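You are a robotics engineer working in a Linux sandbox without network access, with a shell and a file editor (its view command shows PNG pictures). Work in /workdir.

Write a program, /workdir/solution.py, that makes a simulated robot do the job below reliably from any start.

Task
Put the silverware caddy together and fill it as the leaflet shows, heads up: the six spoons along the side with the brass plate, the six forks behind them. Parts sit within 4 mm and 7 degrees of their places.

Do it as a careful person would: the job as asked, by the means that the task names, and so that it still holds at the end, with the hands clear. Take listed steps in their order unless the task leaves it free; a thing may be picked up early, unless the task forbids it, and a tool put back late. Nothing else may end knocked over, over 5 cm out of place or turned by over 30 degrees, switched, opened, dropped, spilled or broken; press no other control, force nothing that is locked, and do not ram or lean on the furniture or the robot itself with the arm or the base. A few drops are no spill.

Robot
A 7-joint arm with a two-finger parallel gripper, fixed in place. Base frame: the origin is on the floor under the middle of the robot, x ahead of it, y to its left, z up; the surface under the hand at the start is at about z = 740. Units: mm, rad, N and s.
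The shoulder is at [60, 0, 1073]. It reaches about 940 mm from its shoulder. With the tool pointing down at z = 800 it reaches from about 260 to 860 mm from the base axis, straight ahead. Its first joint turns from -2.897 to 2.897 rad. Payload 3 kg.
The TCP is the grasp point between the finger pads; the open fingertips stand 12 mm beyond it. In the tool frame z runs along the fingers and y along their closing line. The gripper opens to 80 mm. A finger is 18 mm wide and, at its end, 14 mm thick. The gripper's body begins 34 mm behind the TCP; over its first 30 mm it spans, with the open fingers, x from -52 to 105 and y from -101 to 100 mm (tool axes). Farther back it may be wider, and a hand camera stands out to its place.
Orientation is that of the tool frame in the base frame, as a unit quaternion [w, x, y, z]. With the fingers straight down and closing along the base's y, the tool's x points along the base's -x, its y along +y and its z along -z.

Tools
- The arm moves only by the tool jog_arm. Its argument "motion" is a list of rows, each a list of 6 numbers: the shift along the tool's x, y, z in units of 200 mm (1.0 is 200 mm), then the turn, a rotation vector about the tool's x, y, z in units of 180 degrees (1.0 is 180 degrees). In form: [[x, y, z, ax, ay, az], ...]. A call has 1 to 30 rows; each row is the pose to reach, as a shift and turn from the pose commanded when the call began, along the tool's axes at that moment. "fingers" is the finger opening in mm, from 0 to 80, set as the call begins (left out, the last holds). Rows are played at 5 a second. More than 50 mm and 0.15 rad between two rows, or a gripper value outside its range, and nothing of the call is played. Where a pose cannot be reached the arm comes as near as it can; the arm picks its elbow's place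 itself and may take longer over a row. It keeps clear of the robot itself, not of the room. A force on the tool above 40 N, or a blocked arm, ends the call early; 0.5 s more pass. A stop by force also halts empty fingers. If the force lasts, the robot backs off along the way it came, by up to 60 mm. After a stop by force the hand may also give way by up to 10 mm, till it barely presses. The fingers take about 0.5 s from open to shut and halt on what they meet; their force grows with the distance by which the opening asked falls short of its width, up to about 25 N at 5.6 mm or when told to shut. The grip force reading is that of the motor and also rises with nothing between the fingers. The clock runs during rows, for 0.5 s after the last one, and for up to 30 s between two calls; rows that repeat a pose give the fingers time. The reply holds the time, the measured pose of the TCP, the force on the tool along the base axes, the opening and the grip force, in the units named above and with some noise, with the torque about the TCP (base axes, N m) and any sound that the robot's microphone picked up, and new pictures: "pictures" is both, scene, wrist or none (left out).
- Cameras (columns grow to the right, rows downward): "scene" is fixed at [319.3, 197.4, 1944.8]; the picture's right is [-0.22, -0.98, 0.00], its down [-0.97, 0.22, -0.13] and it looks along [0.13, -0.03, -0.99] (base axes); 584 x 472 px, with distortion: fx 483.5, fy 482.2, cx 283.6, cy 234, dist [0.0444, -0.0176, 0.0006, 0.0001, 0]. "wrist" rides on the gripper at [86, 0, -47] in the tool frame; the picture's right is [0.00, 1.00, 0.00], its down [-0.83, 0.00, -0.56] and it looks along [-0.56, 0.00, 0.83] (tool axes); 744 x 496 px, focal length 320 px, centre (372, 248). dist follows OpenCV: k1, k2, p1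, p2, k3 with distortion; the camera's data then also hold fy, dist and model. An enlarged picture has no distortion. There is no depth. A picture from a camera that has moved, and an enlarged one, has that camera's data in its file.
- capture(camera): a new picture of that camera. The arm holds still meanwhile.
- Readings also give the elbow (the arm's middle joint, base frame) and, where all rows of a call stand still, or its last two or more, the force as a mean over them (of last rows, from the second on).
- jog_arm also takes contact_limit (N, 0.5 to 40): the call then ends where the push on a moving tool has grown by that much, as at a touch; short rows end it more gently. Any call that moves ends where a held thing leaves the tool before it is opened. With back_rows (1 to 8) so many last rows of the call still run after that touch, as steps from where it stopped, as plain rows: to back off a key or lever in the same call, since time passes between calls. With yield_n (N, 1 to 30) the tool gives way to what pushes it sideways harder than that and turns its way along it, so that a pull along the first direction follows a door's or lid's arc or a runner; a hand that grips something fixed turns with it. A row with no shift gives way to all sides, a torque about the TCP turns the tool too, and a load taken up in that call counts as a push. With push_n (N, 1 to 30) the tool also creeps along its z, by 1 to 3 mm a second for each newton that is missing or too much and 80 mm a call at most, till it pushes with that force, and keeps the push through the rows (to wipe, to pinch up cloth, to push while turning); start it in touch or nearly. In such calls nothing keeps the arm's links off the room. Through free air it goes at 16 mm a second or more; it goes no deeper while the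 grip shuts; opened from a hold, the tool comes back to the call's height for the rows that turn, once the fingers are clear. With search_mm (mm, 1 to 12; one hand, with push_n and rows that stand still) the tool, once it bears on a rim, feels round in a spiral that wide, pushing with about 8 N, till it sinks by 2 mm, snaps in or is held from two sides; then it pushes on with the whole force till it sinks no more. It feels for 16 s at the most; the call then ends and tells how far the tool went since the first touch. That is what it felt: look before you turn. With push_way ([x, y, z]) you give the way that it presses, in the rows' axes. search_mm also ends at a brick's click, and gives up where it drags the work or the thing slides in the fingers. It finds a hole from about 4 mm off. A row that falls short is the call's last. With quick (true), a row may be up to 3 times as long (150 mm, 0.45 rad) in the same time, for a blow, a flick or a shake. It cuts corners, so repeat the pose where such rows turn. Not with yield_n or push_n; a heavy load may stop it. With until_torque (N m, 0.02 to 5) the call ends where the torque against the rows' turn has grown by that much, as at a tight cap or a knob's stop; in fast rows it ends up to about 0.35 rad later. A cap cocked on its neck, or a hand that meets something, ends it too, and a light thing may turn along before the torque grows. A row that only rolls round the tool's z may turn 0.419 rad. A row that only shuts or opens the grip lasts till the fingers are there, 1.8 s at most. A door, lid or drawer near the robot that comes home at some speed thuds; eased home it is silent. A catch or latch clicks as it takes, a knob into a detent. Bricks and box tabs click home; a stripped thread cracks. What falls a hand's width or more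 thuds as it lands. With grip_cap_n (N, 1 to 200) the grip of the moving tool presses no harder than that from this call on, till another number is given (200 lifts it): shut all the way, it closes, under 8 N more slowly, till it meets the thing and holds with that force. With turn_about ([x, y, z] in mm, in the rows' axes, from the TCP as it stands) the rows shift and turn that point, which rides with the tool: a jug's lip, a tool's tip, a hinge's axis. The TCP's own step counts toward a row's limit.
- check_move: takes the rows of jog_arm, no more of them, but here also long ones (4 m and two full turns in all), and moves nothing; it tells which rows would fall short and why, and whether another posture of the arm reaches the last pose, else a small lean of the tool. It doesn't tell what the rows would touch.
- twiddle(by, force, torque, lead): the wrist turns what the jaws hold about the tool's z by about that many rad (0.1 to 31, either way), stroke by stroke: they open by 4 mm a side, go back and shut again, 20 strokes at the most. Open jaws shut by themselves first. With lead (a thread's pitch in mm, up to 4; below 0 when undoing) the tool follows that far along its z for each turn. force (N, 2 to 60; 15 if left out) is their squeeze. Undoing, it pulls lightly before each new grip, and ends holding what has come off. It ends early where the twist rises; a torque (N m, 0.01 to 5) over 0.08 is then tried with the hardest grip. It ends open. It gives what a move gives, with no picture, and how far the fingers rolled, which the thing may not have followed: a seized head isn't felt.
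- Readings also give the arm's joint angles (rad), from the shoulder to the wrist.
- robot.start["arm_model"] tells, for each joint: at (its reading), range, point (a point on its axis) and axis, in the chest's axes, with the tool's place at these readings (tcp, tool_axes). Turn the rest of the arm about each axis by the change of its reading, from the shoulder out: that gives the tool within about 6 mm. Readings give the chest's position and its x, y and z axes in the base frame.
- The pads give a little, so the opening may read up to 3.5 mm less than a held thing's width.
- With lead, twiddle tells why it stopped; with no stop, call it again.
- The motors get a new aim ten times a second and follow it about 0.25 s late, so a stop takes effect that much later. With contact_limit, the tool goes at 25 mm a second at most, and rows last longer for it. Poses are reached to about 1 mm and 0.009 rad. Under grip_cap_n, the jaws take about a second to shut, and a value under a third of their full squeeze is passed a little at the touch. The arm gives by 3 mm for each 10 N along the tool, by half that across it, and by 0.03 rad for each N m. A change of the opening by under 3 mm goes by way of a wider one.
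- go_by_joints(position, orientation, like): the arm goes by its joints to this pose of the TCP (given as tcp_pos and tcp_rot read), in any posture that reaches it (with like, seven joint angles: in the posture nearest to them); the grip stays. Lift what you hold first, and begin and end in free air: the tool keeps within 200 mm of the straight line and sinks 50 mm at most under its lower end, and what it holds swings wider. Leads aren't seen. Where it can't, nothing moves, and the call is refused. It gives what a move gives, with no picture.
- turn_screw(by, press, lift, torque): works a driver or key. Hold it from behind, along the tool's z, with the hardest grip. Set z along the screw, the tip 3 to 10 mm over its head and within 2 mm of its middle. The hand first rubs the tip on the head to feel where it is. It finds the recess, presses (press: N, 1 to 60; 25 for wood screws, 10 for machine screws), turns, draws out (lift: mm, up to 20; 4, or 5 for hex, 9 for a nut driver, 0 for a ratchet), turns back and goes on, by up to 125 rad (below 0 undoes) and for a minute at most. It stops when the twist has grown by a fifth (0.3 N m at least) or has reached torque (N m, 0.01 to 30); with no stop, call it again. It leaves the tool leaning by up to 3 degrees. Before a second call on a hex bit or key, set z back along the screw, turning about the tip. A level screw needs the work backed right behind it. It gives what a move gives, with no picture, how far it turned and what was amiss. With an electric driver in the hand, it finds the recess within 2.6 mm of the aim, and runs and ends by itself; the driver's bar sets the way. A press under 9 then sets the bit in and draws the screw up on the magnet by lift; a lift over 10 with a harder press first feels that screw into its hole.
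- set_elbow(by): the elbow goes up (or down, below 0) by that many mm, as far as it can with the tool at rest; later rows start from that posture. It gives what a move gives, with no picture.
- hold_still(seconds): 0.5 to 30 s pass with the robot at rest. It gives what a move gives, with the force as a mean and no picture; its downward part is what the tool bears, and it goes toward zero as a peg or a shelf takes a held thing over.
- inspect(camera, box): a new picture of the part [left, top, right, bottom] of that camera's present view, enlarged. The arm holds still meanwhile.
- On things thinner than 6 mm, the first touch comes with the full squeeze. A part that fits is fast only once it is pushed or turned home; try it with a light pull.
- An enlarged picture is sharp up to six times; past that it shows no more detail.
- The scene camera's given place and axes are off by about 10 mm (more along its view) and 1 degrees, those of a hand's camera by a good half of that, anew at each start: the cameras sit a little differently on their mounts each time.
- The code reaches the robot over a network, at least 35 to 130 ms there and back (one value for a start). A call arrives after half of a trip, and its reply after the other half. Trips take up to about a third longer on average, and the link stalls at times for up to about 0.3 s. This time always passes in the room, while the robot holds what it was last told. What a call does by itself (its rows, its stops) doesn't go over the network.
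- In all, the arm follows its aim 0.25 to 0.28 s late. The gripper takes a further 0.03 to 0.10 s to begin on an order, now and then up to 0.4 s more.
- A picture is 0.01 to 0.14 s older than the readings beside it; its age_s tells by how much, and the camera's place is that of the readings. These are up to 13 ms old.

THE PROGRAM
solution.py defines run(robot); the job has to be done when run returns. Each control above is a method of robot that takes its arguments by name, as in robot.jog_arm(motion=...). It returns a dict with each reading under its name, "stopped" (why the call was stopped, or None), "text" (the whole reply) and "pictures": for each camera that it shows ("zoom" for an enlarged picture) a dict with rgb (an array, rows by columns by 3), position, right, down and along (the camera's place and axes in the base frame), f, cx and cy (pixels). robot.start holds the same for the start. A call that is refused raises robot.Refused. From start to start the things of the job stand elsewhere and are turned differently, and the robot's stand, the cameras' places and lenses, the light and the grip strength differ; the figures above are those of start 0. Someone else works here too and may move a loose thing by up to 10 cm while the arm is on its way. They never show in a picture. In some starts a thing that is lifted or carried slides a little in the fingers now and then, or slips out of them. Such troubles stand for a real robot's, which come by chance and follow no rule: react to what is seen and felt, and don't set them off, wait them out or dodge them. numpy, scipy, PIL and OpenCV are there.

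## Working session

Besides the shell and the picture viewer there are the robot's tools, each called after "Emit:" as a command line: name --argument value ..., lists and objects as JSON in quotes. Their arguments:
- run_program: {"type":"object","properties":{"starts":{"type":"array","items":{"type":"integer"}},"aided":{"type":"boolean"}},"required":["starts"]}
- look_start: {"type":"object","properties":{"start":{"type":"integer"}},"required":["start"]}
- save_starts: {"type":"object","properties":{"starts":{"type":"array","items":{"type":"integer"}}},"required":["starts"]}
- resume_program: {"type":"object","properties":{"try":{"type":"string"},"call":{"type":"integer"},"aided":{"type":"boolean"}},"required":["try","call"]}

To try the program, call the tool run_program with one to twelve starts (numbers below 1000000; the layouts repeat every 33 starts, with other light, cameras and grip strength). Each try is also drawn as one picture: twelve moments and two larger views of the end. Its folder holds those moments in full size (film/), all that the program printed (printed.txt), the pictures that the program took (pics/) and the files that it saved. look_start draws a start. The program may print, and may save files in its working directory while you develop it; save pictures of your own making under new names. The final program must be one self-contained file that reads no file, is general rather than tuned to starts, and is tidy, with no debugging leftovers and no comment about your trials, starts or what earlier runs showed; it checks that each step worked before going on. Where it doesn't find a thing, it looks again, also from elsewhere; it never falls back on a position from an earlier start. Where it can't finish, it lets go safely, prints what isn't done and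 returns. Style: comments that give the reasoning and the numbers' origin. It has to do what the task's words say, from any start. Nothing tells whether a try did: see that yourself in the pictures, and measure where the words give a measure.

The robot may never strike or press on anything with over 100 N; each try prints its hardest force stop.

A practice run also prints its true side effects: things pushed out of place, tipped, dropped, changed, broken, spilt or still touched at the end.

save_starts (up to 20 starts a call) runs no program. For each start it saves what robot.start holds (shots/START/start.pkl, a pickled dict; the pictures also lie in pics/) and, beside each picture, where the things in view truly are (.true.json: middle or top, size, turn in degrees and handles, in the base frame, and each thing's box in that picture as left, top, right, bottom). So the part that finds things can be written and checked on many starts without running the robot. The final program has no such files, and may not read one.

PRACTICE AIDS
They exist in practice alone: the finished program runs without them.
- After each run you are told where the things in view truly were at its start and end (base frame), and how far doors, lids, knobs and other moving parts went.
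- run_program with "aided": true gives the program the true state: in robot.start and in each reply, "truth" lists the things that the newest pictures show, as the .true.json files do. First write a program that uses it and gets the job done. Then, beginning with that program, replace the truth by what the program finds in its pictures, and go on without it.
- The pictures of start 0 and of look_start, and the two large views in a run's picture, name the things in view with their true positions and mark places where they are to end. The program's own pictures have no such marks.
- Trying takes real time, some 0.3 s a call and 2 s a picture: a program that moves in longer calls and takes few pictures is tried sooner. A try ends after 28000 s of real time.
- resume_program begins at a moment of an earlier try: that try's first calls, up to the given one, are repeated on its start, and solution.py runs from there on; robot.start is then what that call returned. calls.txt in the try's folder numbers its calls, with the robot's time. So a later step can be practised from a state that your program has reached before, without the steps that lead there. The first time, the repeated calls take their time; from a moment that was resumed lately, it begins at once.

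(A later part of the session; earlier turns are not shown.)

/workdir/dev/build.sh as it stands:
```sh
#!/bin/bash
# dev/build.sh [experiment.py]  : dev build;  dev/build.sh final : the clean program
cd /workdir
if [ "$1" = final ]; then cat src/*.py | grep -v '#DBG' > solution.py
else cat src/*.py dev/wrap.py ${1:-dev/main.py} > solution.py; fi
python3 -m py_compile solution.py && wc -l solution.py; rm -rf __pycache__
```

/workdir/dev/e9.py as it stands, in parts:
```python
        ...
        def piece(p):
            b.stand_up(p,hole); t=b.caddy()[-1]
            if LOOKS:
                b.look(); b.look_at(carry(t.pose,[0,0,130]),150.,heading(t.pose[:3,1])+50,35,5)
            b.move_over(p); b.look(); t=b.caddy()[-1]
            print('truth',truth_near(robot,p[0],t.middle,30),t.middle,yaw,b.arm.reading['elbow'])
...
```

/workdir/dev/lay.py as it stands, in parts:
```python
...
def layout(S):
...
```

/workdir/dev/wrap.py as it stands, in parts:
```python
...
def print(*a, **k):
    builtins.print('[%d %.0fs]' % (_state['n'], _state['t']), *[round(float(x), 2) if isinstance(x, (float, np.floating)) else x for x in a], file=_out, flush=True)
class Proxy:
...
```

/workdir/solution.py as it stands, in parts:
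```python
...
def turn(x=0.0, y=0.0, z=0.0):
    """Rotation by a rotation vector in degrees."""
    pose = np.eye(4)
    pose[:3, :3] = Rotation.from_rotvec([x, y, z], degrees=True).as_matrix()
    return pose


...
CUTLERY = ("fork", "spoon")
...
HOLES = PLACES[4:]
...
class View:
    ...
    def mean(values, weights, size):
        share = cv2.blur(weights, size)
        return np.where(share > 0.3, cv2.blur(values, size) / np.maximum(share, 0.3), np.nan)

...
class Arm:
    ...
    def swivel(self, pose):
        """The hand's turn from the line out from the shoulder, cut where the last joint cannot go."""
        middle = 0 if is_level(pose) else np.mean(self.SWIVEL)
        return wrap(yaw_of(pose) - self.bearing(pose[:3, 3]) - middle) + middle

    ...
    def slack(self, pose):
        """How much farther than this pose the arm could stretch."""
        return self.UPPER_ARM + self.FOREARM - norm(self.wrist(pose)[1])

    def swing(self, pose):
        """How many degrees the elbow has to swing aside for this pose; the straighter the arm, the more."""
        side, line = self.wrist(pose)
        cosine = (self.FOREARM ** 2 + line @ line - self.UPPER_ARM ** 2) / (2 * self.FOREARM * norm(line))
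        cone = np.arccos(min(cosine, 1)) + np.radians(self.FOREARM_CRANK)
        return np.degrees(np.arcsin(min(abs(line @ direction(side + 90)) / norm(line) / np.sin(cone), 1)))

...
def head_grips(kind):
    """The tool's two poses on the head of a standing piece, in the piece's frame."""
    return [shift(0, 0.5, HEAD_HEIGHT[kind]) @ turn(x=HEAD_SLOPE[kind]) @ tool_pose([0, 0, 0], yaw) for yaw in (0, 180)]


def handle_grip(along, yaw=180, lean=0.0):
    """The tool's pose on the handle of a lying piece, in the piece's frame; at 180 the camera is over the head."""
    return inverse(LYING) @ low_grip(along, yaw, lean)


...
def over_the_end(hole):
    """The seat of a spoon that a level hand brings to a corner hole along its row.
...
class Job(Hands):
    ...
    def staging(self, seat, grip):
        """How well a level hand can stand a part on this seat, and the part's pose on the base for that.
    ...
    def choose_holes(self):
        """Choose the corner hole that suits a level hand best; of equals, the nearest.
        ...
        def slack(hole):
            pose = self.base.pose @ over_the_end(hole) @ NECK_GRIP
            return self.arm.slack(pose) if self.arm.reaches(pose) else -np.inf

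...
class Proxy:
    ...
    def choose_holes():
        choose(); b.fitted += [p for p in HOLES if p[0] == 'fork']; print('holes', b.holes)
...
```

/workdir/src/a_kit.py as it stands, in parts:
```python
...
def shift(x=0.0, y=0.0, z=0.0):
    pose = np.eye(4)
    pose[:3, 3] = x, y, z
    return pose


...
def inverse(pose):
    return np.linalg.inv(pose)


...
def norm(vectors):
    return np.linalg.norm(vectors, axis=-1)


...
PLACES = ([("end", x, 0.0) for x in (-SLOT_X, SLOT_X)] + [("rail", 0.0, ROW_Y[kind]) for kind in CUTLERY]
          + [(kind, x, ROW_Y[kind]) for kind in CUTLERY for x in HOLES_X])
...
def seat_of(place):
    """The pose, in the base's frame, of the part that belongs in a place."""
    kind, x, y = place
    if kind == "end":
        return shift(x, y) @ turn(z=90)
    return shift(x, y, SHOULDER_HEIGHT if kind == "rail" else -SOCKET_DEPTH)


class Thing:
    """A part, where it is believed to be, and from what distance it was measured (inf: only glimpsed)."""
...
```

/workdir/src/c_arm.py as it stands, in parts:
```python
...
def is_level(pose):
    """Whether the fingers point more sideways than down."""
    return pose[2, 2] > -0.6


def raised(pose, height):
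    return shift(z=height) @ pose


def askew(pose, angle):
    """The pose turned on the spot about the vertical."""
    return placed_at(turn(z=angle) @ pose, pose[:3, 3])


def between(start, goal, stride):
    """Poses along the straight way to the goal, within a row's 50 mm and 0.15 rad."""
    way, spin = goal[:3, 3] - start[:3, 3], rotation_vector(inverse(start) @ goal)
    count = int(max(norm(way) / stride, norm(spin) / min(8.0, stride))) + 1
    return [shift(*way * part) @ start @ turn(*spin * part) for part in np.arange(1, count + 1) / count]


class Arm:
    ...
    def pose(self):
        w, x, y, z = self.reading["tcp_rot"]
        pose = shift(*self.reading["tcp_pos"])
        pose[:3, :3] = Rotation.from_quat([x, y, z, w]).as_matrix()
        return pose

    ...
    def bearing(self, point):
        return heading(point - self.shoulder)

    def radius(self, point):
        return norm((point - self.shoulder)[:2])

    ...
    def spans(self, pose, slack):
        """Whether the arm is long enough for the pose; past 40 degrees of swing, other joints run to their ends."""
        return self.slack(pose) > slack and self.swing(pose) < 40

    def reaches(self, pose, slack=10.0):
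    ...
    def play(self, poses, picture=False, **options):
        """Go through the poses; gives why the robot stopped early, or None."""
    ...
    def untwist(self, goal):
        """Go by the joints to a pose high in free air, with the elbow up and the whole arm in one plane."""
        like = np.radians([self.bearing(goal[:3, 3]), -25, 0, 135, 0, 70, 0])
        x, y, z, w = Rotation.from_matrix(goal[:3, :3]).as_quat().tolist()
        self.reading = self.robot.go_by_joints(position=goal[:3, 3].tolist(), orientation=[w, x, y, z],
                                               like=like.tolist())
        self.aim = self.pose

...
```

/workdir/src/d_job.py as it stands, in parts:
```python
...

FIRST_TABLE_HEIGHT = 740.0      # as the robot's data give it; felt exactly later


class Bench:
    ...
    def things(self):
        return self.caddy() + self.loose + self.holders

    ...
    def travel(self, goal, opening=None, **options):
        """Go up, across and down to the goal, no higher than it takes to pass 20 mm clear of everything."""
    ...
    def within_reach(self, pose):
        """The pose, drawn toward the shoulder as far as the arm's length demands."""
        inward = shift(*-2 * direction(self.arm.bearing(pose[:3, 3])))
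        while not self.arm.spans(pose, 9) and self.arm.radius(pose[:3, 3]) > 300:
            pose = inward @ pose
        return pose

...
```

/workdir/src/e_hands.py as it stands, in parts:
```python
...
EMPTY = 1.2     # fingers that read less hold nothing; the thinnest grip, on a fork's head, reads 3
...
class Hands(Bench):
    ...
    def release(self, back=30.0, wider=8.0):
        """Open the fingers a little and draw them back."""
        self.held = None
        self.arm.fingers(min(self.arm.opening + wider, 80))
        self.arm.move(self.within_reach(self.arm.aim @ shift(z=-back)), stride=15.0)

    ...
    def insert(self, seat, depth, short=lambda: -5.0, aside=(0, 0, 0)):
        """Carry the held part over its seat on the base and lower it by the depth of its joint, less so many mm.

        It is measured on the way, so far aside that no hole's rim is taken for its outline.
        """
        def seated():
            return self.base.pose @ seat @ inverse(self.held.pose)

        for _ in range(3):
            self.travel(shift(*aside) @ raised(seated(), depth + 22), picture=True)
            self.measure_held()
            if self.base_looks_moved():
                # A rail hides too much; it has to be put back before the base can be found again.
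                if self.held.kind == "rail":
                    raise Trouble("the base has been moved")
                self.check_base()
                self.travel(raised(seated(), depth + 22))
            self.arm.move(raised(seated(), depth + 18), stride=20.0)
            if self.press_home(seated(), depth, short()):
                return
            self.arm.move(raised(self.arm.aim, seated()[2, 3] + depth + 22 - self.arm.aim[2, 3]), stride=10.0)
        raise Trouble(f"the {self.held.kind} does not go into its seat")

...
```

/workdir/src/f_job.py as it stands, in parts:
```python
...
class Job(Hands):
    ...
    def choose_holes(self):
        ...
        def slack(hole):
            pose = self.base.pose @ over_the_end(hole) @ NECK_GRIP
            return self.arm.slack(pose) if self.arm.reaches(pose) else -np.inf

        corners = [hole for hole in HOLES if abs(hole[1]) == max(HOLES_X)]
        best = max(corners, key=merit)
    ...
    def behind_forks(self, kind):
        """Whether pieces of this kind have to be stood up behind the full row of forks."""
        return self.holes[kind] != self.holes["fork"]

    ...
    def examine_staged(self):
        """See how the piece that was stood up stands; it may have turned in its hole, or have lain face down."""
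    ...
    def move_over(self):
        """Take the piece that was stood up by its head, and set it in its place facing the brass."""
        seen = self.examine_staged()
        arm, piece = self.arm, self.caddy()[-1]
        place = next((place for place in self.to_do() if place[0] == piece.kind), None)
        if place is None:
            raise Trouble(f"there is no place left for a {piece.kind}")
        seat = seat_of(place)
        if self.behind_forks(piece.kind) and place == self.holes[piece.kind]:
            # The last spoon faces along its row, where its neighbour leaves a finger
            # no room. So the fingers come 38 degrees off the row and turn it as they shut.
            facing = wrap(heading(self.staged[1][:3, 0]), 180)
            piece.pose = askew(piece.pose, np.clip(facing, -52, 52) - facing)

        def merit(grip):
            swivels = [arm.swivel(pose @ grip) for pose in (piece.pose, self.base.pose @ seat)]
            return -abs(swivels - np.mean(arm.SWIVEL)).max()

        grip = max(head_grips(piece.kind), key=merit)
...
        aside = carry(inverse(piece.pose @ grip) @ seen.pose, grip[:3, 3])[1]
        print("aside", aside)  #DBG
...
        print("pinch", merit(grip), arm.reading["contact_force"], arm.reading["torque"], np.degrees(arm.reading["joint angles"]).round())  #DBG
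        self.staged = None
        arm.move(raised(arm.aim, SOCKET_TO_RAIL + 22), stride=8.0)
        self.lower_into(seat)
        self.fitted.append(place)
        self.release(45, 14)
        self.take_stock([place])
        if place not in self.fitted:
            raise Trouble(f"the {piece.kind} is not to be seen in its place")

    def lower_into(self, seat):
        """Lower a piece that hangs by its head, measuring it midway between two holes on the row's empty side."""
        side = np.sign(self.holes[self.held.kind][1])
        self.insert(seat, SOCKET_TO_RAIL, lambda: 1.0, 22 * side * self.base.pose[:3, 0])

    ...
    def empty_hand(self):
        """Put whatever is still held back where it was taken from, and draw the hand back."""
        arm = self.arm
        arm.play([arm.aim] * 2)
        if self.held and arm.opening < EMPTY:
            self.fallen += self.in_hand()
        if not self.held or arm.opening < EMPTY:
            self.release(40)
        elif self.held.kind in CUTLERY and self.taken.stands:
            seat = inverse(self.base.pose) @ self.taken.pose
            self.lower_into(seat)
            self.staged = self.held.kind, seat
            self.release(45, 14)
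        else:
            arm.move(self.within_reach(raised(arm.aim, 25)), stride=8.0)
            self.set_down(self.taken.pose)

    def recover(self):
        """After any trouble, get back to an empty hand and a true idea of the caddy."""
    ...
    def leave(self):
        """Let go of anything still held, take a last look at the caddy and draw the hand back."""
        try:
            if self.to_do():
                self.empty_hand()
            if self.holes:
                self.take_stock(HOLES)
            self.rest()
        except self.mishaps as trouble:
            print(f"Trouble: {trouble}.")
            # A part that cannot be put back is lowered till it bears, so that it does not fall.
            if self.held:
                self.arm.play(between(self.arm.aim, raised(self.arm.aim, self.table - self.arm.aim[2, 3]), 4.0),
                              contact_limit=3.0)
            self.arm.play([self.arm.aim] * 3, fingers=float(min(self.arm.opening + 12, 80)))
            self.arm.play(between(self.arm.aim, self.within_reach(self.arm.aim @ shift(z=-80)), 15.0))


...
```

```bash
cd /workdir; python3 - <<'EOF'
def sub(p,old,new):
    s=open(p).read(); assert s.count(old)==1,(p,old,s.count(old)); open(p,'w').write(s.replace(old,new))
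p='src/c_arm.py'
sub(p,'''        like = np.radians([self.bearing(goal[:3, 3]), -25, 0, 135, 0, 70, 0])
        x, y, z, w = Rotation.from_matrix(goal[:3, :3]).as_quat().tolist()
        self.reading = self.robot.go_by_joints(position=goal[:3, 3].tolist(), orientation=[w, x, y, z],
                                               like=like.tolist())
''','''        self.by_joints(goal, [self.bearing(goal[:3, 3]), -25, 0, 135, 0, 70, 0])

    def unlock_elbow(self):
        """Bend the elbow back if it has gone past straight, which is at 27 degrees of its joint; rows cannot."""
        joints = np.degrees(self.reading["joint angles"])
        if joints[3] < 27:
            self.by_joints(self.pose, joints + [0, -25, 0, 50, 0, -25, 0])

    def by_joints(self, goal, like):
        x, y, z, w = Rotation.from_matrix(goal[:3, :3]).as_quat().tolist()
        self.reading = self.robot.go_by_joints(position=goal[:3, 3].tolist(), orientation=[w, x, y, z],
                                               like=np.radians(like).tolist())
''')
p='src/d_job.py'
sub(p,'''        while not self.arm.spans(pose, 9) and self.arm.radius(pose[:3, 3]) > 300:
''','''        while not self.arm.spans(pose, LEVEL_SLACK if is_level(pose) else 9) and self.arm.radius(pose[:3, 3]) > 300:
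''')
sub(p,'''FIRST_TABLE_HEIGHT = 740.0      # as the robot's data give it; felt exactly later
''','''FIRST_TABLE_HEIGHT = 740.0      # as the robot's data give it; felt exactly later
LEVEL_SLACK = 20.0              # of the arm's length, kept in hand since a level wrist may take a longer way
''')
p='src/e_hands.py'
sub(p,'''            self.travel(shift(*aside) @ raised(seated(), depth + 22), picture=True)
''','''            self.travel(self.within_reach(shift(*aside) @ raised(seated(), depth + 22)), picture=True)
''')
p='src/f_job.py'
sub(p,'''if self.arm.reaches(pose) else -np.inf

        corners''','''if self.arm.reaches(pose, LEVEL_SLACK) else -np.inf

        corners''')
sub(p,'''        seat = seat_of(place)
        if self.behind_forks(piece.kind) and place == self.holes[piece.kind]:
''','''        seat, skew = seat_of(place), 0.0
        if self.behind_forks(piece.kind) and place == self.holes[piece.kind]:
''')
sub(p,'''            piece.pose = askew(piece.pose, np.clip(facing, -52, 52) - facing)
''','''            skew = np.clip(facing, -52, 52) - facing
            piece.pose = askew(piece.pose, skew)
''')
sub(p,'''        self.lower_into(seat)
        self.fitted.append(place)
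        self.release(45, 14)
''','''        self.lower_into(seat)
        if skew:
            # Pads that come askew may leave it some degrees off, so it is taken once more.
            self.staged = piece.kind, seat
            self.release(45, 14)
            return
        self.fitted.append(place)
        self.release(45, 14)
''')
sub(p,'''        arm.play([arm.aim] * 2)
        if self.held and arm.opening < EMPTY:
''','''        arm.play([arm.aim] * 2)
        arm.unlock_elbow()
        if self.held and arm.opening < EMPTY:
''')
sub(p,'''            # A part that cannot be put back is lowered till it bears, so that it does not fall.
            if self.held:
                self.arm.play(between(self.arm.aim, raised(self.arm.aim, self.table - self.arm.aim[2, 3]), 4.0),
                              contact_limit=3.0)
            self.arm.play([self.arm.aim] * 3, fingers=float(min(self.arm.opening + 12, 80)))
            self.arm.play(between(self.arm.aim, self.within_reach(self.arm.aim @ shift(z=-80)), 15.0))
''','''            self.let_go_here()

    def let_go_here(self):
        """A part that cannot be put back is lowered till it bears, and only then let go."""
        arm = self.arm
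        down = between(arm.aim, self.within_reach(raised(arm.aim, self.table - arm.aim[2, 3])), 4.0)
        if self.held and not arm.play(down, contact_limit=3.0):
            print(f"The {self.held.kind} stays in the hand, since it would fall.")
            return
        arm.play([arm.aim] * 3, fingers=float(min(arm.opening + 12, 80)))
        arm.play(between(arm.aim, self.within_reach(arm.aim @ shift(z=-80)), 15.0))
''')
EOF
cat > dev/x11.py <<'EOF'
_run = run; _Job = Job
def run(robot):
    """test only: goes on from try 052_start386 after the elbow has gone over, with the state of that moment"""
    global _t0, Job; _t0 = _time.time()
    load = lambda n: pickle.load(open('/workdir/runs/052_start386/views/%04d.pkl' % n, 'rb'))
    robot = Proxy(robot); robot.start = dict(robot.start); robot.start.setdefault('arm_model', {'point': [0, [60, 0, 0]]})
    b = _Job(robot); _state.update(job=b, spy=False, n=229); Job = lambda r: b
    d = load(229); things = [Thing(*t) for t in d['things']]
    b.mount, b.table, b.base = d['mount'], d['table'], things[0]
    b.fitted = PLACES[:10] + [('spoon', x, -34.0) for x in (110.0, 66.0, 22.0, -22.0)]
    b.holes = {'fork': ('fork', 110.0, 34.0), 'spoon': ('spoon', -110.0, -34.0)}
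    b.loose = [t for t in things[d['ncaddy']:] if t.kind != 'holder']; b.holders = [t for t in things if t.kind == 'holder']
    e = load(221); b.vacated = [min((Thing(*t) for t in e['things'][e['ncaddy']:]), key=lambda t: norm(t.middle - [687, 74, 747]))]
    b.held = Thing('spoon', inverse(d['tool']) @ d['load'][0][1]); b.taken = b.vacated[-1]; b.gripped = b.held.pose
    try:
        b.recover(); _run(robot)
        for hole in [b.holes['spoon']]:
            b.fitted.remove(hole); b.staged = 'spoon', seat_of(hole); b.examine_staged()
    except Exception: print(traceback.format_exc()); builtins.print('EXC')
EOF
dev/build.sh dev/x11.py
```

```text
2216 solution.py
```

Emit:
resume_program --try "052_start386" --call 229 --aided true

```text
start 386: the program ran to its end; ended at 915 s after 106 calls; force stops 0; side effects: none; picture: runs/053_start386/film.png
truly, at the start (base frame, mm): slate caddy base middle [471.0, 495.0, 753.0], turned 130.0 degrees; pine tree end middle [350.0, 418.0, 813.0], turned -54.0 degrees; pine tree end middle [326.0, 315.0, 813.0], turned -35.0 degrees; caddy rail middle [279.0, 603.0, 746.0], turned 47.0 degrees; caddy rail middle [553.0, 288.0, 746.0], turned 45.0 degrees; bistro fork middle [172.0, 580.0, 747.0], turned -48.0 degrees; bistro fork middle [145.0, 620.0, 747.0], turned -43.0 degrees; bistro fork middle [120.0, 654.0, 747.0], turned -45.0 degrees; bistro fork middle [80.0, 681.0, 747.0], turned -44.0 degrees; bistro fork middle [50.0, 715.0, 747.0], turned -43.0 degrees; bistro fork middle [22.0, 785.0, 747.0], turned -52.0 degrees; bistro spoon middle [535.0, 189.0, 747.0], turned -48.0 degrees; bistro spoon middle [587.0, 174.0, 747.0], turned -43.0 degrees; bistro spoon middle [627.0,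 143.0, 747.0], turned -45.0 degrees; bistro spoon middle [653.0, 100.0, 747.0], turned -47.0 degrees; bistro spoon middle [687.0, 74.0, 747.0], turned -43.0 degrees
truly, at the end (base frame, mm): slate caddy base middle [471.0, 495.0, 753.0], turned 130.0 degrees; pine tree end middle [566.0, 383.0, 818.0], turned -140.0 degrees; pine tree end middle [376.0, 607.0, 818.0], turned -140.0 degrees; caddy rail middle [445.0, 473.0, 824.0], turned 130.0 degrees; caddy rail middle [497.0, 518.0, 824.0], turned 130.0 degrees; bistro fork middle [172.0, 580.0, 747.0], turned -48.0 degrees; bistro fork middle [145.0, 620.0, 747.0], turned -43.0 degrees; bistro fork middle [120.0, 654.0, 747.0], turned -45.0 degrees; bistro fork middle [80.0, 681.0, 747.0], turned -44.0 degrees; bistro fork middle [50.0, 715.0, 747.0], turned -43.0 degrees; bistro fork middle [22.0, 785.0, 747.0], turned -52.0 degrees; bistro spoon middle [426.0, 602.0, 847.0], turned 130.0 degrees; bistro spoon middle [455.0, 567.0, 847.0], turned 137.0 degrees; bistro spoon middle [482.0, 534.0, 847.0], turned 138.0 degrees; bistro spoon middle [511.0, 500.0, 847.0], turned 131.0 degrees; bistro spoon middle [541.0, 467.0, 847.0], turned 131.0 degrees
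```

```bash
cd /workdir; grep -v "stock\|base" runs/053_start386/out.txt | sed 's/np.float64//g; s/array//g' | cut -c1-200; head -8 runs/053_start386/calls.log | sed "s/F \[.*\] w/w/; s/{'position.*}//" | cut -c1-200; sed 's/.* J \[//' runs/053_start386/calls.log | awk '{print $4}' | sort -n | head -5
```

```text
[244 665s] stand spoon [686.22  73.67 747.9 ] [  0.    -8.92 120.4 ] -74.0
[246 674s] last look spoon 0.77 [0.61 0.11 0.  ]
[249 679s] grasp spoon 5.6 [ 0.03 -0.03  0.59]
[252 694s] held spoon 2 0.86 [ 0.74  0.15 -0.04] [-0.48 -0.2   0.14] [ 0.6   0.21 -0.43]
[257 704s] stop spoon 5.73 [-1.25  0.15  6.2 ] [0.02, -0.03, 0.0]
[261 716s] identify spoon spoon 0.85 -20 -90.23 1.94
[261 716s] aside -1.86
[265 729s] grasp spoon 7.6 [-0.24  0.18  0.21]
[265 729s] pinch -59.33 [-0.4, 0.3, -0.3] [0.03, 0.02, 0.0] [44. 30. -5. 99.  7. 51. -5.]
[267 736s] held spoon 57 0.62 [ 4.58 -0.79  1.43] [-1.2  -2.64 -0.18] [-3.04  2.67  1.4 ]
[271 746s] stop spoon 1.0 [-0.08 -0.37  1.65] [-0.02, 0.01, 0.01]
[277 763s] FITTED ('spoon', -66.0, -34.0) [('spoon', [541.0, 467.0, 847.0], 131.0, 0)] [539.56 466.92 846.63] 130.41 real 167 cpu 13
[278 768s] stand spoon [720.6   35.11 747.9 ] [  0.    -8.92 120.4 ] -74.0
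[280 777s] last look spoon 0.69 [1.05 0.6  0.  ]
[284 783s] grasp spoon 5.8 [-1.02 -0.91  0.98]
[287 797s] held spoon 2 0.89 [ 0.92  0.1  -0.11] [ 0.41 -0.45  0.27] [ 0.61 -0.72 -1.01]
[290 806s] stop spoon 4.79 [-0.04  0.64  5.38] [-0.04, 0.07, -0.02]
[294 818s] identify spoon spoon 0.88 0 -89.19 1.57
[294 818s] aside -0.83
[302 833s] grasp spoon 7.8 [-0.58  0.73  0.14]
[302 833s] pinch -30.95 [0.9, -0.1, 0.2] [-0.01, -0.03, 0.03] [ 34.  31.   6.  97.  -1.  54. -38.]
[304 841s] held spoon 2 0.73 [ 0.62 -0.42 -1.87] [-1.24 -0.21 -0.03] [ 0.01  3.15 -1.71]
[311 853s] stop spoon 1.0 [-0.62  0.09  1.62] [0.03, -0.06, 0.02]
[315 865s] identify spoon spoon 0.72 0 0.26 0.99
[315 865s] aside -1.4
[319 876s] grasp spoon 7.4 [0.23 0.05 0.2 ]
[319 876s] pinch -31.21 [-0.9, 0.2, 0.0] [0.09, -0.01, 0.01] [ 30.  32.  12.  96.  -8.  56. -86.]
[321 882s] held spoon 9 0.68 [ 0.55 -0.4  -1.54] [-0.7  -0.3  -0.15] [-0.35  1.62 -1.44]
[326 893s] stop spoon 1.0 [-0.06 -0.18  2.82] [0.0, -0.03, 0.02]
[330 902s] FITTED ('spoon', -110.0, -34.0) [] [568.08 433.42 846.63] 130.41 real 324 cpu 25
[335 915s] identify spoon spoon 0.74 0 0.23 0.95
230 jog_arm 2 {} -> 620.1 [614.3, 406.1, 970.3] [-0.583, 0.228, 0.759, 0.176] w 5.8 43.2 J [ 18.  89.  24.   6.  45. 124.  74.]  
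231 go_by_joints 0  -> 622.0 [614.4, 406.1, 969.8] [-0.584, 0.226, 0.759, 0.176] w 5.8 42.9 J [  9.  69.  26.  45.  39. 111.  62.]  
232 jog_arm 4 {} -> 623.4 [605.9, 399.9, 994.3] [-0.585, 0.227, 0.759, 0.177] w 5.8 43.2 J [  7.  62.  26.  53.  40. 109.  61.]  
233 jog_arm 30 {} -> 630.4 [689.1, 161.3, 996.2] [0.056, 0.809, -0.579, 0.079] w 5.8 42.9 J [ -8.  24.  28. 100. -26.  61. -77.]  
234 jog_arm 27 {} -> 636.4 [707.4, 92.9, 787.6] [0.053, 0.913, 0.388, -0.119] w 5.8 43.1 J [ -19.   55.   37.   87.  -43.   66. -192.]  
235 jog_arm 11 {'contact_limit': 3.0} -> 639.3 [704.9, 94.1, 757.8] [0.053, 0.911, 0.392, -0.119] w 5.8 43.1 J [ -18.   58.   35.   87.  -45.   63. -192.]  
236 jog_arm 3 {'fingers': 13.8} -> 640.7 [704.9, 94.1, 757.8] [0.053, 0.911, 0.392, -0.119] w 13.9 0.0 J [ -18.   58.   35.   87.  -45.   63. -192.]  
237 jog_arm 2 {} -> 641.7 [711.1, 99.7, 786.7] [0.053, 0.911, 0.392, -0.119] w 13.9 0.1 J [ -18.   56.   37.   86.  -43.   66. -193.]  
6.
45.
49.
50.
52.
```

```bash
cd /workdir; cat > dev/f13.py <<'EOF'
__name__='x'
exec(open('/workdir/dev/lay.py').read())
ns={}; exec(open('/workdir/dev/final_measure.py').read().split('X=(')[0],ns)
for S in range(33):
    j=layout(S if S<22 else 0); arm=j.arm
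    if S>=22: b=ns['D'][S][0]; j.base=Thing('base',shift(b[0],b[1],766)@turn(z=b[2]))
    j.loose=[]; j.fitted=PLACES[:4]; j.choose_holes(); o=[]; sl=[]; sw=[]
    for kind in CUTLERY:
        seat=over_the_end(j.holes[kind]) if j.behind_forks(kind) else j.staging(seat_of(j.holes[kind]),handle_grip(90,lean=10))[1]
        for d in (-25,0,25):
          for place in [h for h in HOLES if h[0]==kind]:
            P=j.base.pose@seat_of(place)
            g=max(head_grips(kind),key=lambda g:-abs([arm.swivel(p@g) for p in (j.base.pose@seat@turn(z=d),P)]-np.mean(arm.SWIVEL)).max())
            M=shift(*22*np.sign(j.holes[kind][1])*j.base.pose[:3,0])@raised(P@g,98)
            o.append(norm((j.within_reach(M)-M)[:3,3])); sl.append(arm.slack(M)); sw.append(arm.swing(M))
    print(S,round(max(o)),round(min(sl)),round(max(sw)),end=' | ')
EOF
python3 dev/f13.py; echo; dev/build.sh final; python3 dev/lint.py; grep -n "DBG\|debug\|print(" solution.py; awk 'length>120' solution.py; md5sum solution.py; diff dev/solution_046.py solution.py
```

```text
0 0 188 0 | 1 0 185 0 | 2 0 49 0 | 3 0 120 0 | 4 0 111 0 | 5 0 57 0 | 6 0 112 0 | 7 0 98 0 | 8 0 90 0 | 9 0 138 0 | 10 0 54 0 | 11 0 152 0 | 12 0 118 0 | 13 0 101 0 | 14 0 67 0 | 15 0 147 0 | 16 28 -17 0 | 17 0 170 0 | 18 0 144 0 | 19 0 206 0 | 20 0 64 0 | 21 0 43 0 | 22 0 103 0 | 23 0 81 0 | 24 0 46 0 | 25 0 258 0 | 26 0 189 0 | 27 0 55 0 | 28 0 199 0 | 29 0 43 0 | 30 0 120 0 | 31 0 65 0 | 32 0 165 0 | 
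2100 solution.py
1846:            print("The spoons' row is too far for a level hand, so the last fork has to follow the spoons.")
2065:                print(f"Trouble: {trouble}.")
2079:            print(f"Trouble: {trouble}.")
2087:            print(f"The {self.held.kind} stays in the hand, since it would fall.")
2098:        print(f"Not done: the {kind} at x = {x:.0f}, y = {y:.0f} on the base.")
2100:        print("The caddy is built and filled.")
28bcfcecc3224d546c24c6af15626d32  solution.py
9,12c9,12
< room for a level hand. So each piece is taken by its handle, stood up in a
< corner hole that a level hand can reach, taken again from above by its head,
< and set in its place from there. That hole gets its own piece last: if it is
< one of the forks', the sixth fork follows the spoons.
---
> room for a level hand. So each piece is taken by its handle or neck, stood up
> in a corner hole that a level hand can reach, taken again from above by its
> head, and set in its place from there. That hole is the last of its row to be
> filled.
102a103
> YELLOW = np.array([0.0, 1.0, -1.0])     # wood, but not red paint
238a240,242
> # A rail on a table at z = 0, on one of its narrow sides.
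> ON_EDGE = shift(0, RAIL_THICKNESS / 2, RAIL.high[1]) @ turn(x=90)
> 
471c475
<     if len(thing.shape.rims) and reach <= 4 and carry(back, eye)[2] > thing.shape.high[2]:
---
>     if len(thing.shape.rims) and reach <= 4 and thing.stands:
655a660,672
> def find_rails_on_edge(view, others):
>     """Rails that lie on a narrow side. With what shows of a broad one, they look some 16 mm wide and 25 high."""
>     found = []
>     for bar in find_bars(view, YELLOW, view.table + 25, 2 * RAIL.high[0], 16, 0.12)[:3]:
>         guesses = [raised(bar, -25) @ shift(y=y) @ ON_EDGE for y in (0, -5, 5)]
>         rail, share = best_fit([view], "rail", guesses, others=others, reaches=(12, 8, 5, 3, 2))
>         rail.distance = view.distance(rail, others)
>         # The foot of the broad side is often lost in shadow, which costs up to 0.4 of the outline.
>         if share > 0.55 and view.shows(rail.points, others).mean() > 0.6:
>             found.append((share, rail))
>     return distinct(found)
> 
> 
657c674
<     """Rails on the table; one that has fallen may also lie on the base, over its edge, or on the ends."""
---
>     """Rails on the table; one that has fallen may also lie on the base, on the ends, aslant or on a narrow side."""
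664c681,682
<     return rails
---
>     on_edge = find_rails_on_edge(view, others + rails)
>     return rails + [rail for rail in on_edge if not any(flat.overlaps(rail) for flat in rails)]
799,800c817,818
<     """The true kind of a piece that stands in the caddy, and how far it is turned from the pose given."""
<     # It may lean by 3 degrees about the point midway between socket and rail.
---
>     """A piece that is believed to stand in the caddy so, with its true kind, turn and lean."""
>     # It may lean by 5 degrees about the point midway between socket and rail.
804,805c822,823
<     def likelihood(option):
<         guess = Thing(option[0], handle.pose @ turn(z=option[1]))
---
>     def attempt(kind, angle):
>         guess = Thing(kind, handle.pose @ turn(z=angle))
807c825
<         share, _ = agreement(views, Thing(guess.kind + " head", guess.pose), others, close=True)
---
>         share, _ = agreement(views, Thing(kind + " head", guess.pose), others, close=True)
809c827
<         return share + 0.1 * (option == (piece.kind, 0))
---
>         return share + 0.1 * (kind == piece.kind and angle == 0), guess
811,812c829
<     best = max(itertools.product(CUTLERY, range(-180, 180, 20)), key=likelihood)
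<     return best
---
>     return distinct(attempt(kind, angle) for kind in CUTLERY for angle in range(-180, 180, 20))[0]
1004c1021,1029
<         like = np.radians([self.bearing(goal[:3, 3]), -25, 0, 135, 0, 70, 0])
---
>         self.by_joints(goal, [self.bearing(goal[:3, 3]), -25, 0, 135, 0, 70, 0])
> 
>     def unlock_elbow(self):
>         """Bend the elbow back if it has gone past straight, which is at 27 degrees of its joint; rows cannot."""
>         joints = np.degrees(self.reading["joint angles"])
>         if joints[3] < 27:
>             self.by_joints(self.pose, joints + [0, -25, 0, 50, 0, -25, 0])
> 
>     def by_joints(self, goal, like):
1007c1032
<                                                like=like.tolist())
---
>                                                like=np.radians(like).tolist())
1045a1071
> LEVEL_SLACK = 20.0              # of the arm's length, kept in hand since a level wrist may take a longer way
1127c1153
<         while not self.arm.spans(pose, 9) and self.arm.radius(pose[:3, 3]) > 300:
---
>         while not self.arm.spans(pose, LEVEL_SLACK if is_level(pose) else 9) and self.arm.radius(pose[:3, 3]) > 300:
1387,1388c1413,1417
<     def grasp(self, thing, grip, opening, width, skew=0.0):
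<         """Take a thing of that width; the grip is the tool's pose in the thing's frame once the fingers are shut."""
---
>     def grasp(self, thing, grip, opening, width, skew=0.0, aside=0.0):
>         """Take a thing of that width; the grip is the tool's pose in the thing's frame once the fingers are shut.
> 
>         They may come askew, or go down so far aside along their closing line.
>         """
1400,1402c1429,1432
<         arm.settle(raised(goal, over), 0.7)
<         if arm.touch(goal, stride=3.0):
<             if arm.pose[2, 3] > goal[2, 3] + 2:
---
>         beside = goal @ shift(y=aside)
>         arm.settle(raised(beside, over), 0.7)
>         if arm.touch(beside, stride=3.0):
>             if arm.pose[2, 3] > beside[2, 3] + 2:
1405a1436,1437
>         if aside:
>             arm.move(goal, stride=4.0)
1491c1523
<             self.travel(shift(*aside) @ raised(seated(), depth + 22), picture=True)
---
>             self.travel(self.within_reach(shift(*aside) @ raised(seated(), depth + 22)), picture=True)
1555a1588,1601
> # The fingers, 18 mm wide, just fit on a spoon's neck, between 108 and 129 mm from the handle's end.
> NECK_GRIP = handle_grip(120.4, lean=15)
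> NECK_WIDTH = 5.8
> 
> 
> def over_the_end(hole):
>     """The seat of a spoon that a level hand brings to a corner hole along its row.
> 
>     The hand comes from 16 degrees behind the row: that takes the fingers 5 mm
>     past the tree, and any more would bring its body nearer to the leaflet.
>     """
>     return seat_of(hole) @ turn(z=np.sign(hole[1]) * (90 - 16))
> 
> 
1581c1627
<         self.hole = None        # the place where each piece of cutlery is first stood up
---
>         self.holes = {}         # for forks and for spoons, the place where each is first stood up
1716a1763,1789
>     def lay_flat(self, rail):
>         """Carry a rail that has fallen on a narrow side to where a rail lay before, and let it tip over there.
> 
>         It tips from 22 degrees on. At 28 the gripper's body is just clear of
>         the table; over things that lie there it has to stay a little higher.
>         """
>         def merit(option):
>             grip, spot = option
>             room = self.room([raised(pose @ grip, up) for pose in (rail.pose, spot) for up in (0, 40)], 28, rail)
>             free = gap(np.array([[RAIL.low, RAIL.high]]), spot, self.obstacles(rail))
>             return min(room, 5) + min(free, 20) / 4 - (spot[2, 3] - self.table - 20) / 10 - abs(grip[0, 3]) / 50
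> 
>         # The fingers go between two holes.
>         grips = [inverse(ON_EDGE) @ tool_pose([x, 0, 24], yaw) for x in range(-88, 89, 44) for yaw in (0, 180)]
>         spots = [shift(*old.middle[:2], self.table + height) @ turn(z=heading(old.pose[:3, 0]) + way) @ turn(x=roll)
>                  @ raised(ON_EDGE, -15) for old in self.vacated if old.kind == "rail"
>                  for height, way, roll in itertools.product((19, 31, 43), (0, 180), (-28, 28))]
>         grip, spot = max(itertools.product(grips, spots), key=merit)
>         if merit((grip, spot)) < 0:
>             raise Trouble("there is no room to lay the fallen rail flat")
>         self.grasp(rail, grip, 28, RAIL_THICKNESS)
>         self.arm.move(raised(self.arm.aim, 30), stride=10.0)
>         rail = self.find_again(self.set_down(spot))
>         if not rail.stands:
>             raise Trouble("the rail still lies on its narrow side")
>         return rail
> 
1718c1791,1793
<         rail = self.fetch(place)
---
>         rail = self.fetch(place, lambda thing: not thing.stands)
>         if not rail.stands:
>             rail = self.lay_flat(rail)
1753,1754c1828,1832
<     def choose_hole(self):
<         """The corner hole that suits a level hand best; of equals, the nearest."""
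---
>     def choose_holes(self):
>         """Choose the corner hole that suits a level hand best; of equals, the nearest.
> 
>         A hole of the forks is filled before the spoons' turn comes, so these then get one of their own.
>         """
1759c1837,1850
<         return max((hole for hole in HOLES if abs(hole[1]) == max(HOLES_X)), key=merit)
---
>         def slack(hole):
>             pose = self.base.pose @ over_the_end(hole) @ NECK_GRIP
>             return self.arm.slack(pose) if self.arm.reaches(pose, LEVEL_SLACK) else -np.inf
> 
>         corners = [hole for hole in HOLES if abs(hole[1]) == max(HOLES_X)]
>         best = max(corners, key=merit)
>         own = ranked([hole for hole in corners if hole[0] == "spoon"], slack)
>         self.holes = {"fork": best, "spoon": own[0] if own and best[0] == "fork" else best}
>         if self.holes["spoon"][0] == "fork":
>             print("The spoons' row is too far for a level hand, so the last fork has to follow the spoons.")
> 
>     def behind_forks(self, kind):
>         """Whether pieces of this kind have to be stood up behind the full row of forks."""
>         return self.holes[kind] != self.holes["fork"]
1765c1856,1857
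<         handle; and the camera has to end up on top, so it is over the head.
---
>         handle, or on the neck if the hand also has to stay above an end. The
>         camera has to end up on top, so it is over the head.
1767,1768c1859,1861
<         for along, lean in ((90, 10), (90, 0), (85, 0)):
<             pose = piece.pose @ handle_grip(along, lean=lean)
---
>         grips = [handle_grip(along, lean=lean) for along, lean in ((90, 10), (90, 0), (85, 0))]
>         for grip in [NECK_GRIP] if self.behind_forks(piece.kind) else grips:
>             pose = piece.pose @ grip
1770c1863
<                 return handle_grip(along, lean=lean)
---
>                 return grip
1828c1921,1926
<         _, seat = self.staging(seat_of(self.hole), grip)
---
>         # The fingers stop so high over the socket's floor as to be 5 mm clear
>         # of tree or rail. By then the handle's end is well inside the socket.
>         if self.behind_forks(kind):
>             seat, width, stop = over_the_end(self.holes[kind]), NECK_WIDTH, 124
>         else:
>             seat, width, stop = self.staging(seat_of(self.holes[kind]), grip)[1], 2 * HANDLE_RADIUS, 93
1830c1928
<         self.grasp(piece, grip, 24, 2 * HANDLE_RADIUS)
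---
>         self.grasp(piece, grip, 24, width)
1833,1834c1931
<         # The fingers stop 5 mm over the rail, with the handle's end well inside its socket.
<         self.insert(seat, SOCKET_TO_RAIL, lambda: max(93 - carry(inverse(self.held.pose), [0, 0, 6])[2], 1),
---
>         self.insert(seat, SOCKET_TO_RAIL, lambda: max(stop - carry(inverse(self.held.pose), [0, 0, 6])[2], 1),
1840c1937
<         """See the kind and the turn of the piece that was stood up; one that has fallen may have lain face down."""
---
>         """See how the piece that was stood up stands; it may have turned in its hole, or have lain face down."""
1847,1849c1944,1946
<         kind, angle = identify(views, piece, self.caddy()[:-1])
<         self.staged = kind, self.staged[1] @ turn(z=angle)
<         return self.caddy()[-1]
---
>         seen = identify(views, piece, self.caddy()[:-1])
>         self.staged = seen.kind, self.staged[1] @ turn(z=heading(seen.pose[:3, 0]) - heading(piece.pose[:3, 0]))
>         return seen
1853c1950,1951
<         arm, piece = self.arm, self.examine_staged()
---
>         seen = self.examine_staged()
>         arm, piece = self.arm, self.caddy()[-1]
1857c1955,1961
<         seat = seat_of(place)
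---
>         seat, skew = seat_of(place), 0.0
>         if self.behind_forks(piece.kind) and place == self.holes[piece.kind]:
>             # The last spoon faces along its row, where its neighbour leaves a finger
>             # no room. So the fingers come 38 degrees off the row and turn it as they shut.
>             facing = wrap(heading(self.staged[1][:3, 0]), 180)
>             skew = np.clip(facing, -52, 52) - facing
>             piece.pose = askew(piece.pose, skew)
1864c1968,1970
<         self.grasp(piece, grip, 34, HEAD_THICKNESS[piece.kind] + 2)
---
>         # The head of a piece that leans in its hole is up to 12 mm off; the open fingers allow for 3.
>         aside = carry(inverse(piece.pose @ grip) @ seen.pose, grip[:3, 3])[1]
>         self.grasp(piece, grip, 34, HEAD_THICKNESS[piece.kind] + 2, aside=aside * (abs(aside) > 3))
1867a1974,1978
>         if skew:
>             # Pads that come askew may leave it some degrees off, so it is taken once more.
>             self.staged = piece.kind, seat
>             self.release(45, 14)
>             return
1876c1987,1988
<         self.insert(seat, SOCKET_TO_RAIL, lambda: 1.0, 22 * np.sign(self.hole[1]) * self.base.pose[:3, 0])
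---
>         side = np.sign(self.holes[self.held.kind][1])
>         self.insert(seat, SOCKET_TO_RAIL, lambda: 1.0, 22 * side * self.base.pose[:3, 0])
1883,1884c1995,1996
<         Each row is filled toward the hole where pieces are stood up, so that
<         the hand finds that corner free; the hole itself has to come last.
---
>         Each row is filled toward the hole where its pieces are stood up, so
>         that the hand finds that corner free for as long as it needs it.
1887,1888c1999,2001
<         if self.hole and all(place[0] in CUTLERY for place in places):
<             places.sort(key=lambda place: (place == self.hole, place[0] != "fork", -abs(place[1] - self.hole[1])))
---
>         if self.holes and all(place[0] in CUTLERY for place in places):
>             places.sort(key=lambda place: (place == self.holes["spoon"], place[0] != "fork",
>                                            -abs(place[1] - self.holes[place[0]][1])))
1902,1903c2015,2016
<         elif self.hole is None:
<             self.hole = self.choose_hole()
---
>         elif not self.holes:
>             self.choose_holes()
1912a2026
>         arm.unlock_elbow()
1934c2048
<         if self.hole and not self.staged:
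---
>         if self.holes and not self.staged:
1961c2075
<             if self.hole:
---
>             if self.holes:
1966,1971c2080,2090
<             # A part that cannot be put back is lowered till it bears, so that it does not fall.
<             if self.held:
<                 self.arm.play(between(self.arm.aim, raised(self.arm.aim, self.table - self.arm.aim[2, 3]), 4.0),
<                               contact_limit=3.0)
<             self.arm.play([self.arm.aim] * 3, fingers=float(min(self.arm.opening + 12, 80)))
<             self.arm.play(between(self.arm.aim, self.within_reach(self.arm.aim @ shift(z=-80)), 15.0))
---
>             self.let_go_here()
> 
>     def let_go_here(self):
>         """A part that cannot be put back is lowered till it bears, and only then let go."""
>         arm = self.arm
>         down = between(arm.aim, self.within_reach(raised(arm.aim, self.table - arm.aim[2, 3])), 4.0)
>         if self.held and not arm.play(down, contact_limit=3.0):
>             print(f"The {self.held.kind} stays in the hand, since it would fall.")
>             return
>         arm.play([arm.aim] * 3, fingers=float(min(arm.opening + 12, 80)))
>         arm.play(between(arm.aim, self.within_reach(arm.aim @ shift(z=-80)), 15.0))
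```

```bash
cd /workdir && md5sum solution.py && wc -l solution.py && (test -d src_054 || cp -r src src_054) && cp solution.py dev/solution_054.py && ls runs | tail -20 && ls dev && cat dev/final_measure.py
```

```text
28bcfcecc3224d546c24c6af15626d32  solution.py
2100 solution.py
049_start13
049_start20
049_start23
049_start32
049_start56
050_start56
051_start341
051_start343
051_start350
051_start353
051_start362
051_start376
051_start383
051_start395
052_start374
052_start386
052_start409
052_start416
052_start449
053_start386
build.sh
cls.pkl
cues.pkl
drop.py
e1.py
e10.py
e2.py
e3.py
e4.py
e5.py
e6.py
e7.py
e8.py
e9.py
f1.py
f10.py
f11.py
f12.py
f13.py
f2.py
f3.py
f4.py
f5.py
f6.py
f7.py
f8.py
f9.py
final_measure.py
heldsets.pkl
lay.py
leaflets.pkl
lint.py
list.py
m.png
m1.png
m2.py
m3.py
main.py
main2.py
meas.py
mont.py
mounts.pkl
moved.py
off.py
out
p1.py
rep.py
rep.sh
scenes.png
show.py
sim.py
solution_026.py
solution_046.py
solution_054.py
src_pinch
sub.py
t1.py
t10.py
t11.py
t12.py
t13.py
t14.py
t15.py
t16.py
t17.py
t18.py
t19.py
t2.py
t20.py
t21.py
t22.py
t23.py
t24.py
t25.py
t26.py
t27.py
t28.py
t29.py
t3.py
t30.py
t31.py
t32.py
t33.py
t34.py
t35.py
t36.py
t37.py
t38.py
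t39.py
t4.py
t40.py
t41.py
t42.py
t43.py
t44.py
t5.py
t6.py
t7.py
t8.py
t9.py
wrap.py
x1.py
x10.py
x11.py
x12.py
x2.py
x3.py
x4.py
x5.py
x6.py
x7.py
x8.py
x9.py
xlib.py
import numpy as np
# base (x,y,yaw); then ends, rails, forks, spoons as told after run 046
D={22:((524,475,-52),[(435,591,-142),(615,359,-142)],[(498,454,128),(552,497,128)],[(620,410,-52),(593,443,-52),(565,479,-53),(538,512,-52),(511,550,-53),(485,582,-52)],[(565,367,-52),(539,403,-52),(511,438,-52),(483,472,-52),(457,507,-52)]),
23:((471,495,130),[(566,383,-139),(376,607,-139)],[(445,473,131),(497,518,130)],[(516,388,130),(488,422,130),(460,456,130),(431,489,130),(403,525,130),(372,556,131)],[(570,433,131),(540,465,131),(512,502,130),(484,535,130),(454,568,130)]),
24:((553,513,-57),[(473,636,-147),(633,390,-147)],[(582,532,123),(525,495,123)],[(642,441,-57),(619,478,-57),(593,514,-57),(571,551,-57),(546,588,-57),(521,624,-57)],[(584,403,-57),(561,441,-57),(537,477,-57),(512,513,-57),(487,550,-57)]),
25:((410,380,-43),[(304,481,-133),(518,279,-133)],[(433,405,137),(388,356,137)],[(354,479,-43),(513,329,-43),(481,360,-43),(449,390,-43),(416,420,-43),(385,450,-44)],[(467,280,-43),(435,310,-43),(402,341,-44),(371,370,-43),(339,400,-43)]),
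26:((452,422,-36),[(333,510,-126),(570,336,-126)],[(472,450,144),(431,396,144)],[(384,516,-36),(419,490,-37),(454,464,-36),(489,438,-37),(526,411,-36),(559,386,-37)],[(343,461,-36),(378,435,-36),(414,409,-36),(449,383,-36),(484,357,-36)]),
27:((561,515,-50),[(466,628,-139),(655,403,-140)],[(535,494,130),(587,537,130)],[(658,453,-50),(629,488,-50),(602,522,-50),(575,554,-50),(546,588,-50),(516,619,-50)],[(605,410,-49),(578,444,-50),(548,477,-49),(521,510,-49),(491,544,-50)]),
28:((461,417,-45),[(357,521,-135),(565,313,-134)],[(438,394,135),(485,441,135)],[(562,363,-45),(533,394,-45),(501,425,-45),(471,456,-45),(438,487,-45),(407,520,-45)],[(514,315,-45),(484,348,-45),(453,377,-45),(421,409,-45),(391,440,-45)]),
29:((561,515,-33),[(438,594,-123),(685,435,-123)],[(580,544,147),(542,487,147)],[(489,604,-33),(524,579,-33),(560,556,-33),(598,531,-33),(635,508,-33),(672,485,-33)],[(450,546,-33),(487,523,-33),(525,497,-33),(562,475,-33),(599,451,-32)]),
30:((412,516,-52),[(322,632,-142),(502,400,-142)],[(385,495,128),(439,537,128)],[(506,452,-52),(479,485,-52),(452,520,-52),(425,554,-52),(398,588,-52),(371,624,-52)],[(452,409,-52),(426,443,-52),(398,479,-52),(372,512,-52),(345,546,-52)]),
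31:((534,487,-63),[(467,618,-153),(601,356,-153)],[(504,471,117),(563,503,117)],[(613,404,-63),(593,443,-63),(574,483,-63),(552,522,-63),(534,561,-63),(514,601,-63)],[(553,373,-63),(533,412,-63),(514,452,-63),(494,491,-63),(473,528,-62)]),
32:((483,369,125),[(399,490,-145),(568,249,-145)],[(457,350,125),(511,389,125)],[(519,261,125),(493,296,125),(469,331,125),(443,368,125),(417,403,125),(393,438,125)],[(574,299,126),(550,335,126),(526,371,126),(497,407,125),(472,442,126)])}
X=(-110,-66,-22,22,66,110); P=[[(-147,0),(147,0)],[(0,34),(0,-34)],[(x,34) for x in X],[(x,-34) for x in X]]
for s,(b,*G) in D.items():
    a=np.radians(b[2]); R=np.array([[np.cos(a),np.sin(a)],[-np.sin(a),np.cos(a)]]); d=[]; t=[]
    for g,p,(off,per) in zip(G,P,((90,180),(0,180),(0,360),(0,360))):
        for x,y,w in g:
            d.append(np.linalg.norm(np.array(p)-R@[x-b[0],y-b[1]],axis=1).min()); t.append(abs((w-b[2]-off+per/2)%per-per/2))
    print(s,'worst %.1f mm, %.0f deg'%(max(d),max(t)))
```

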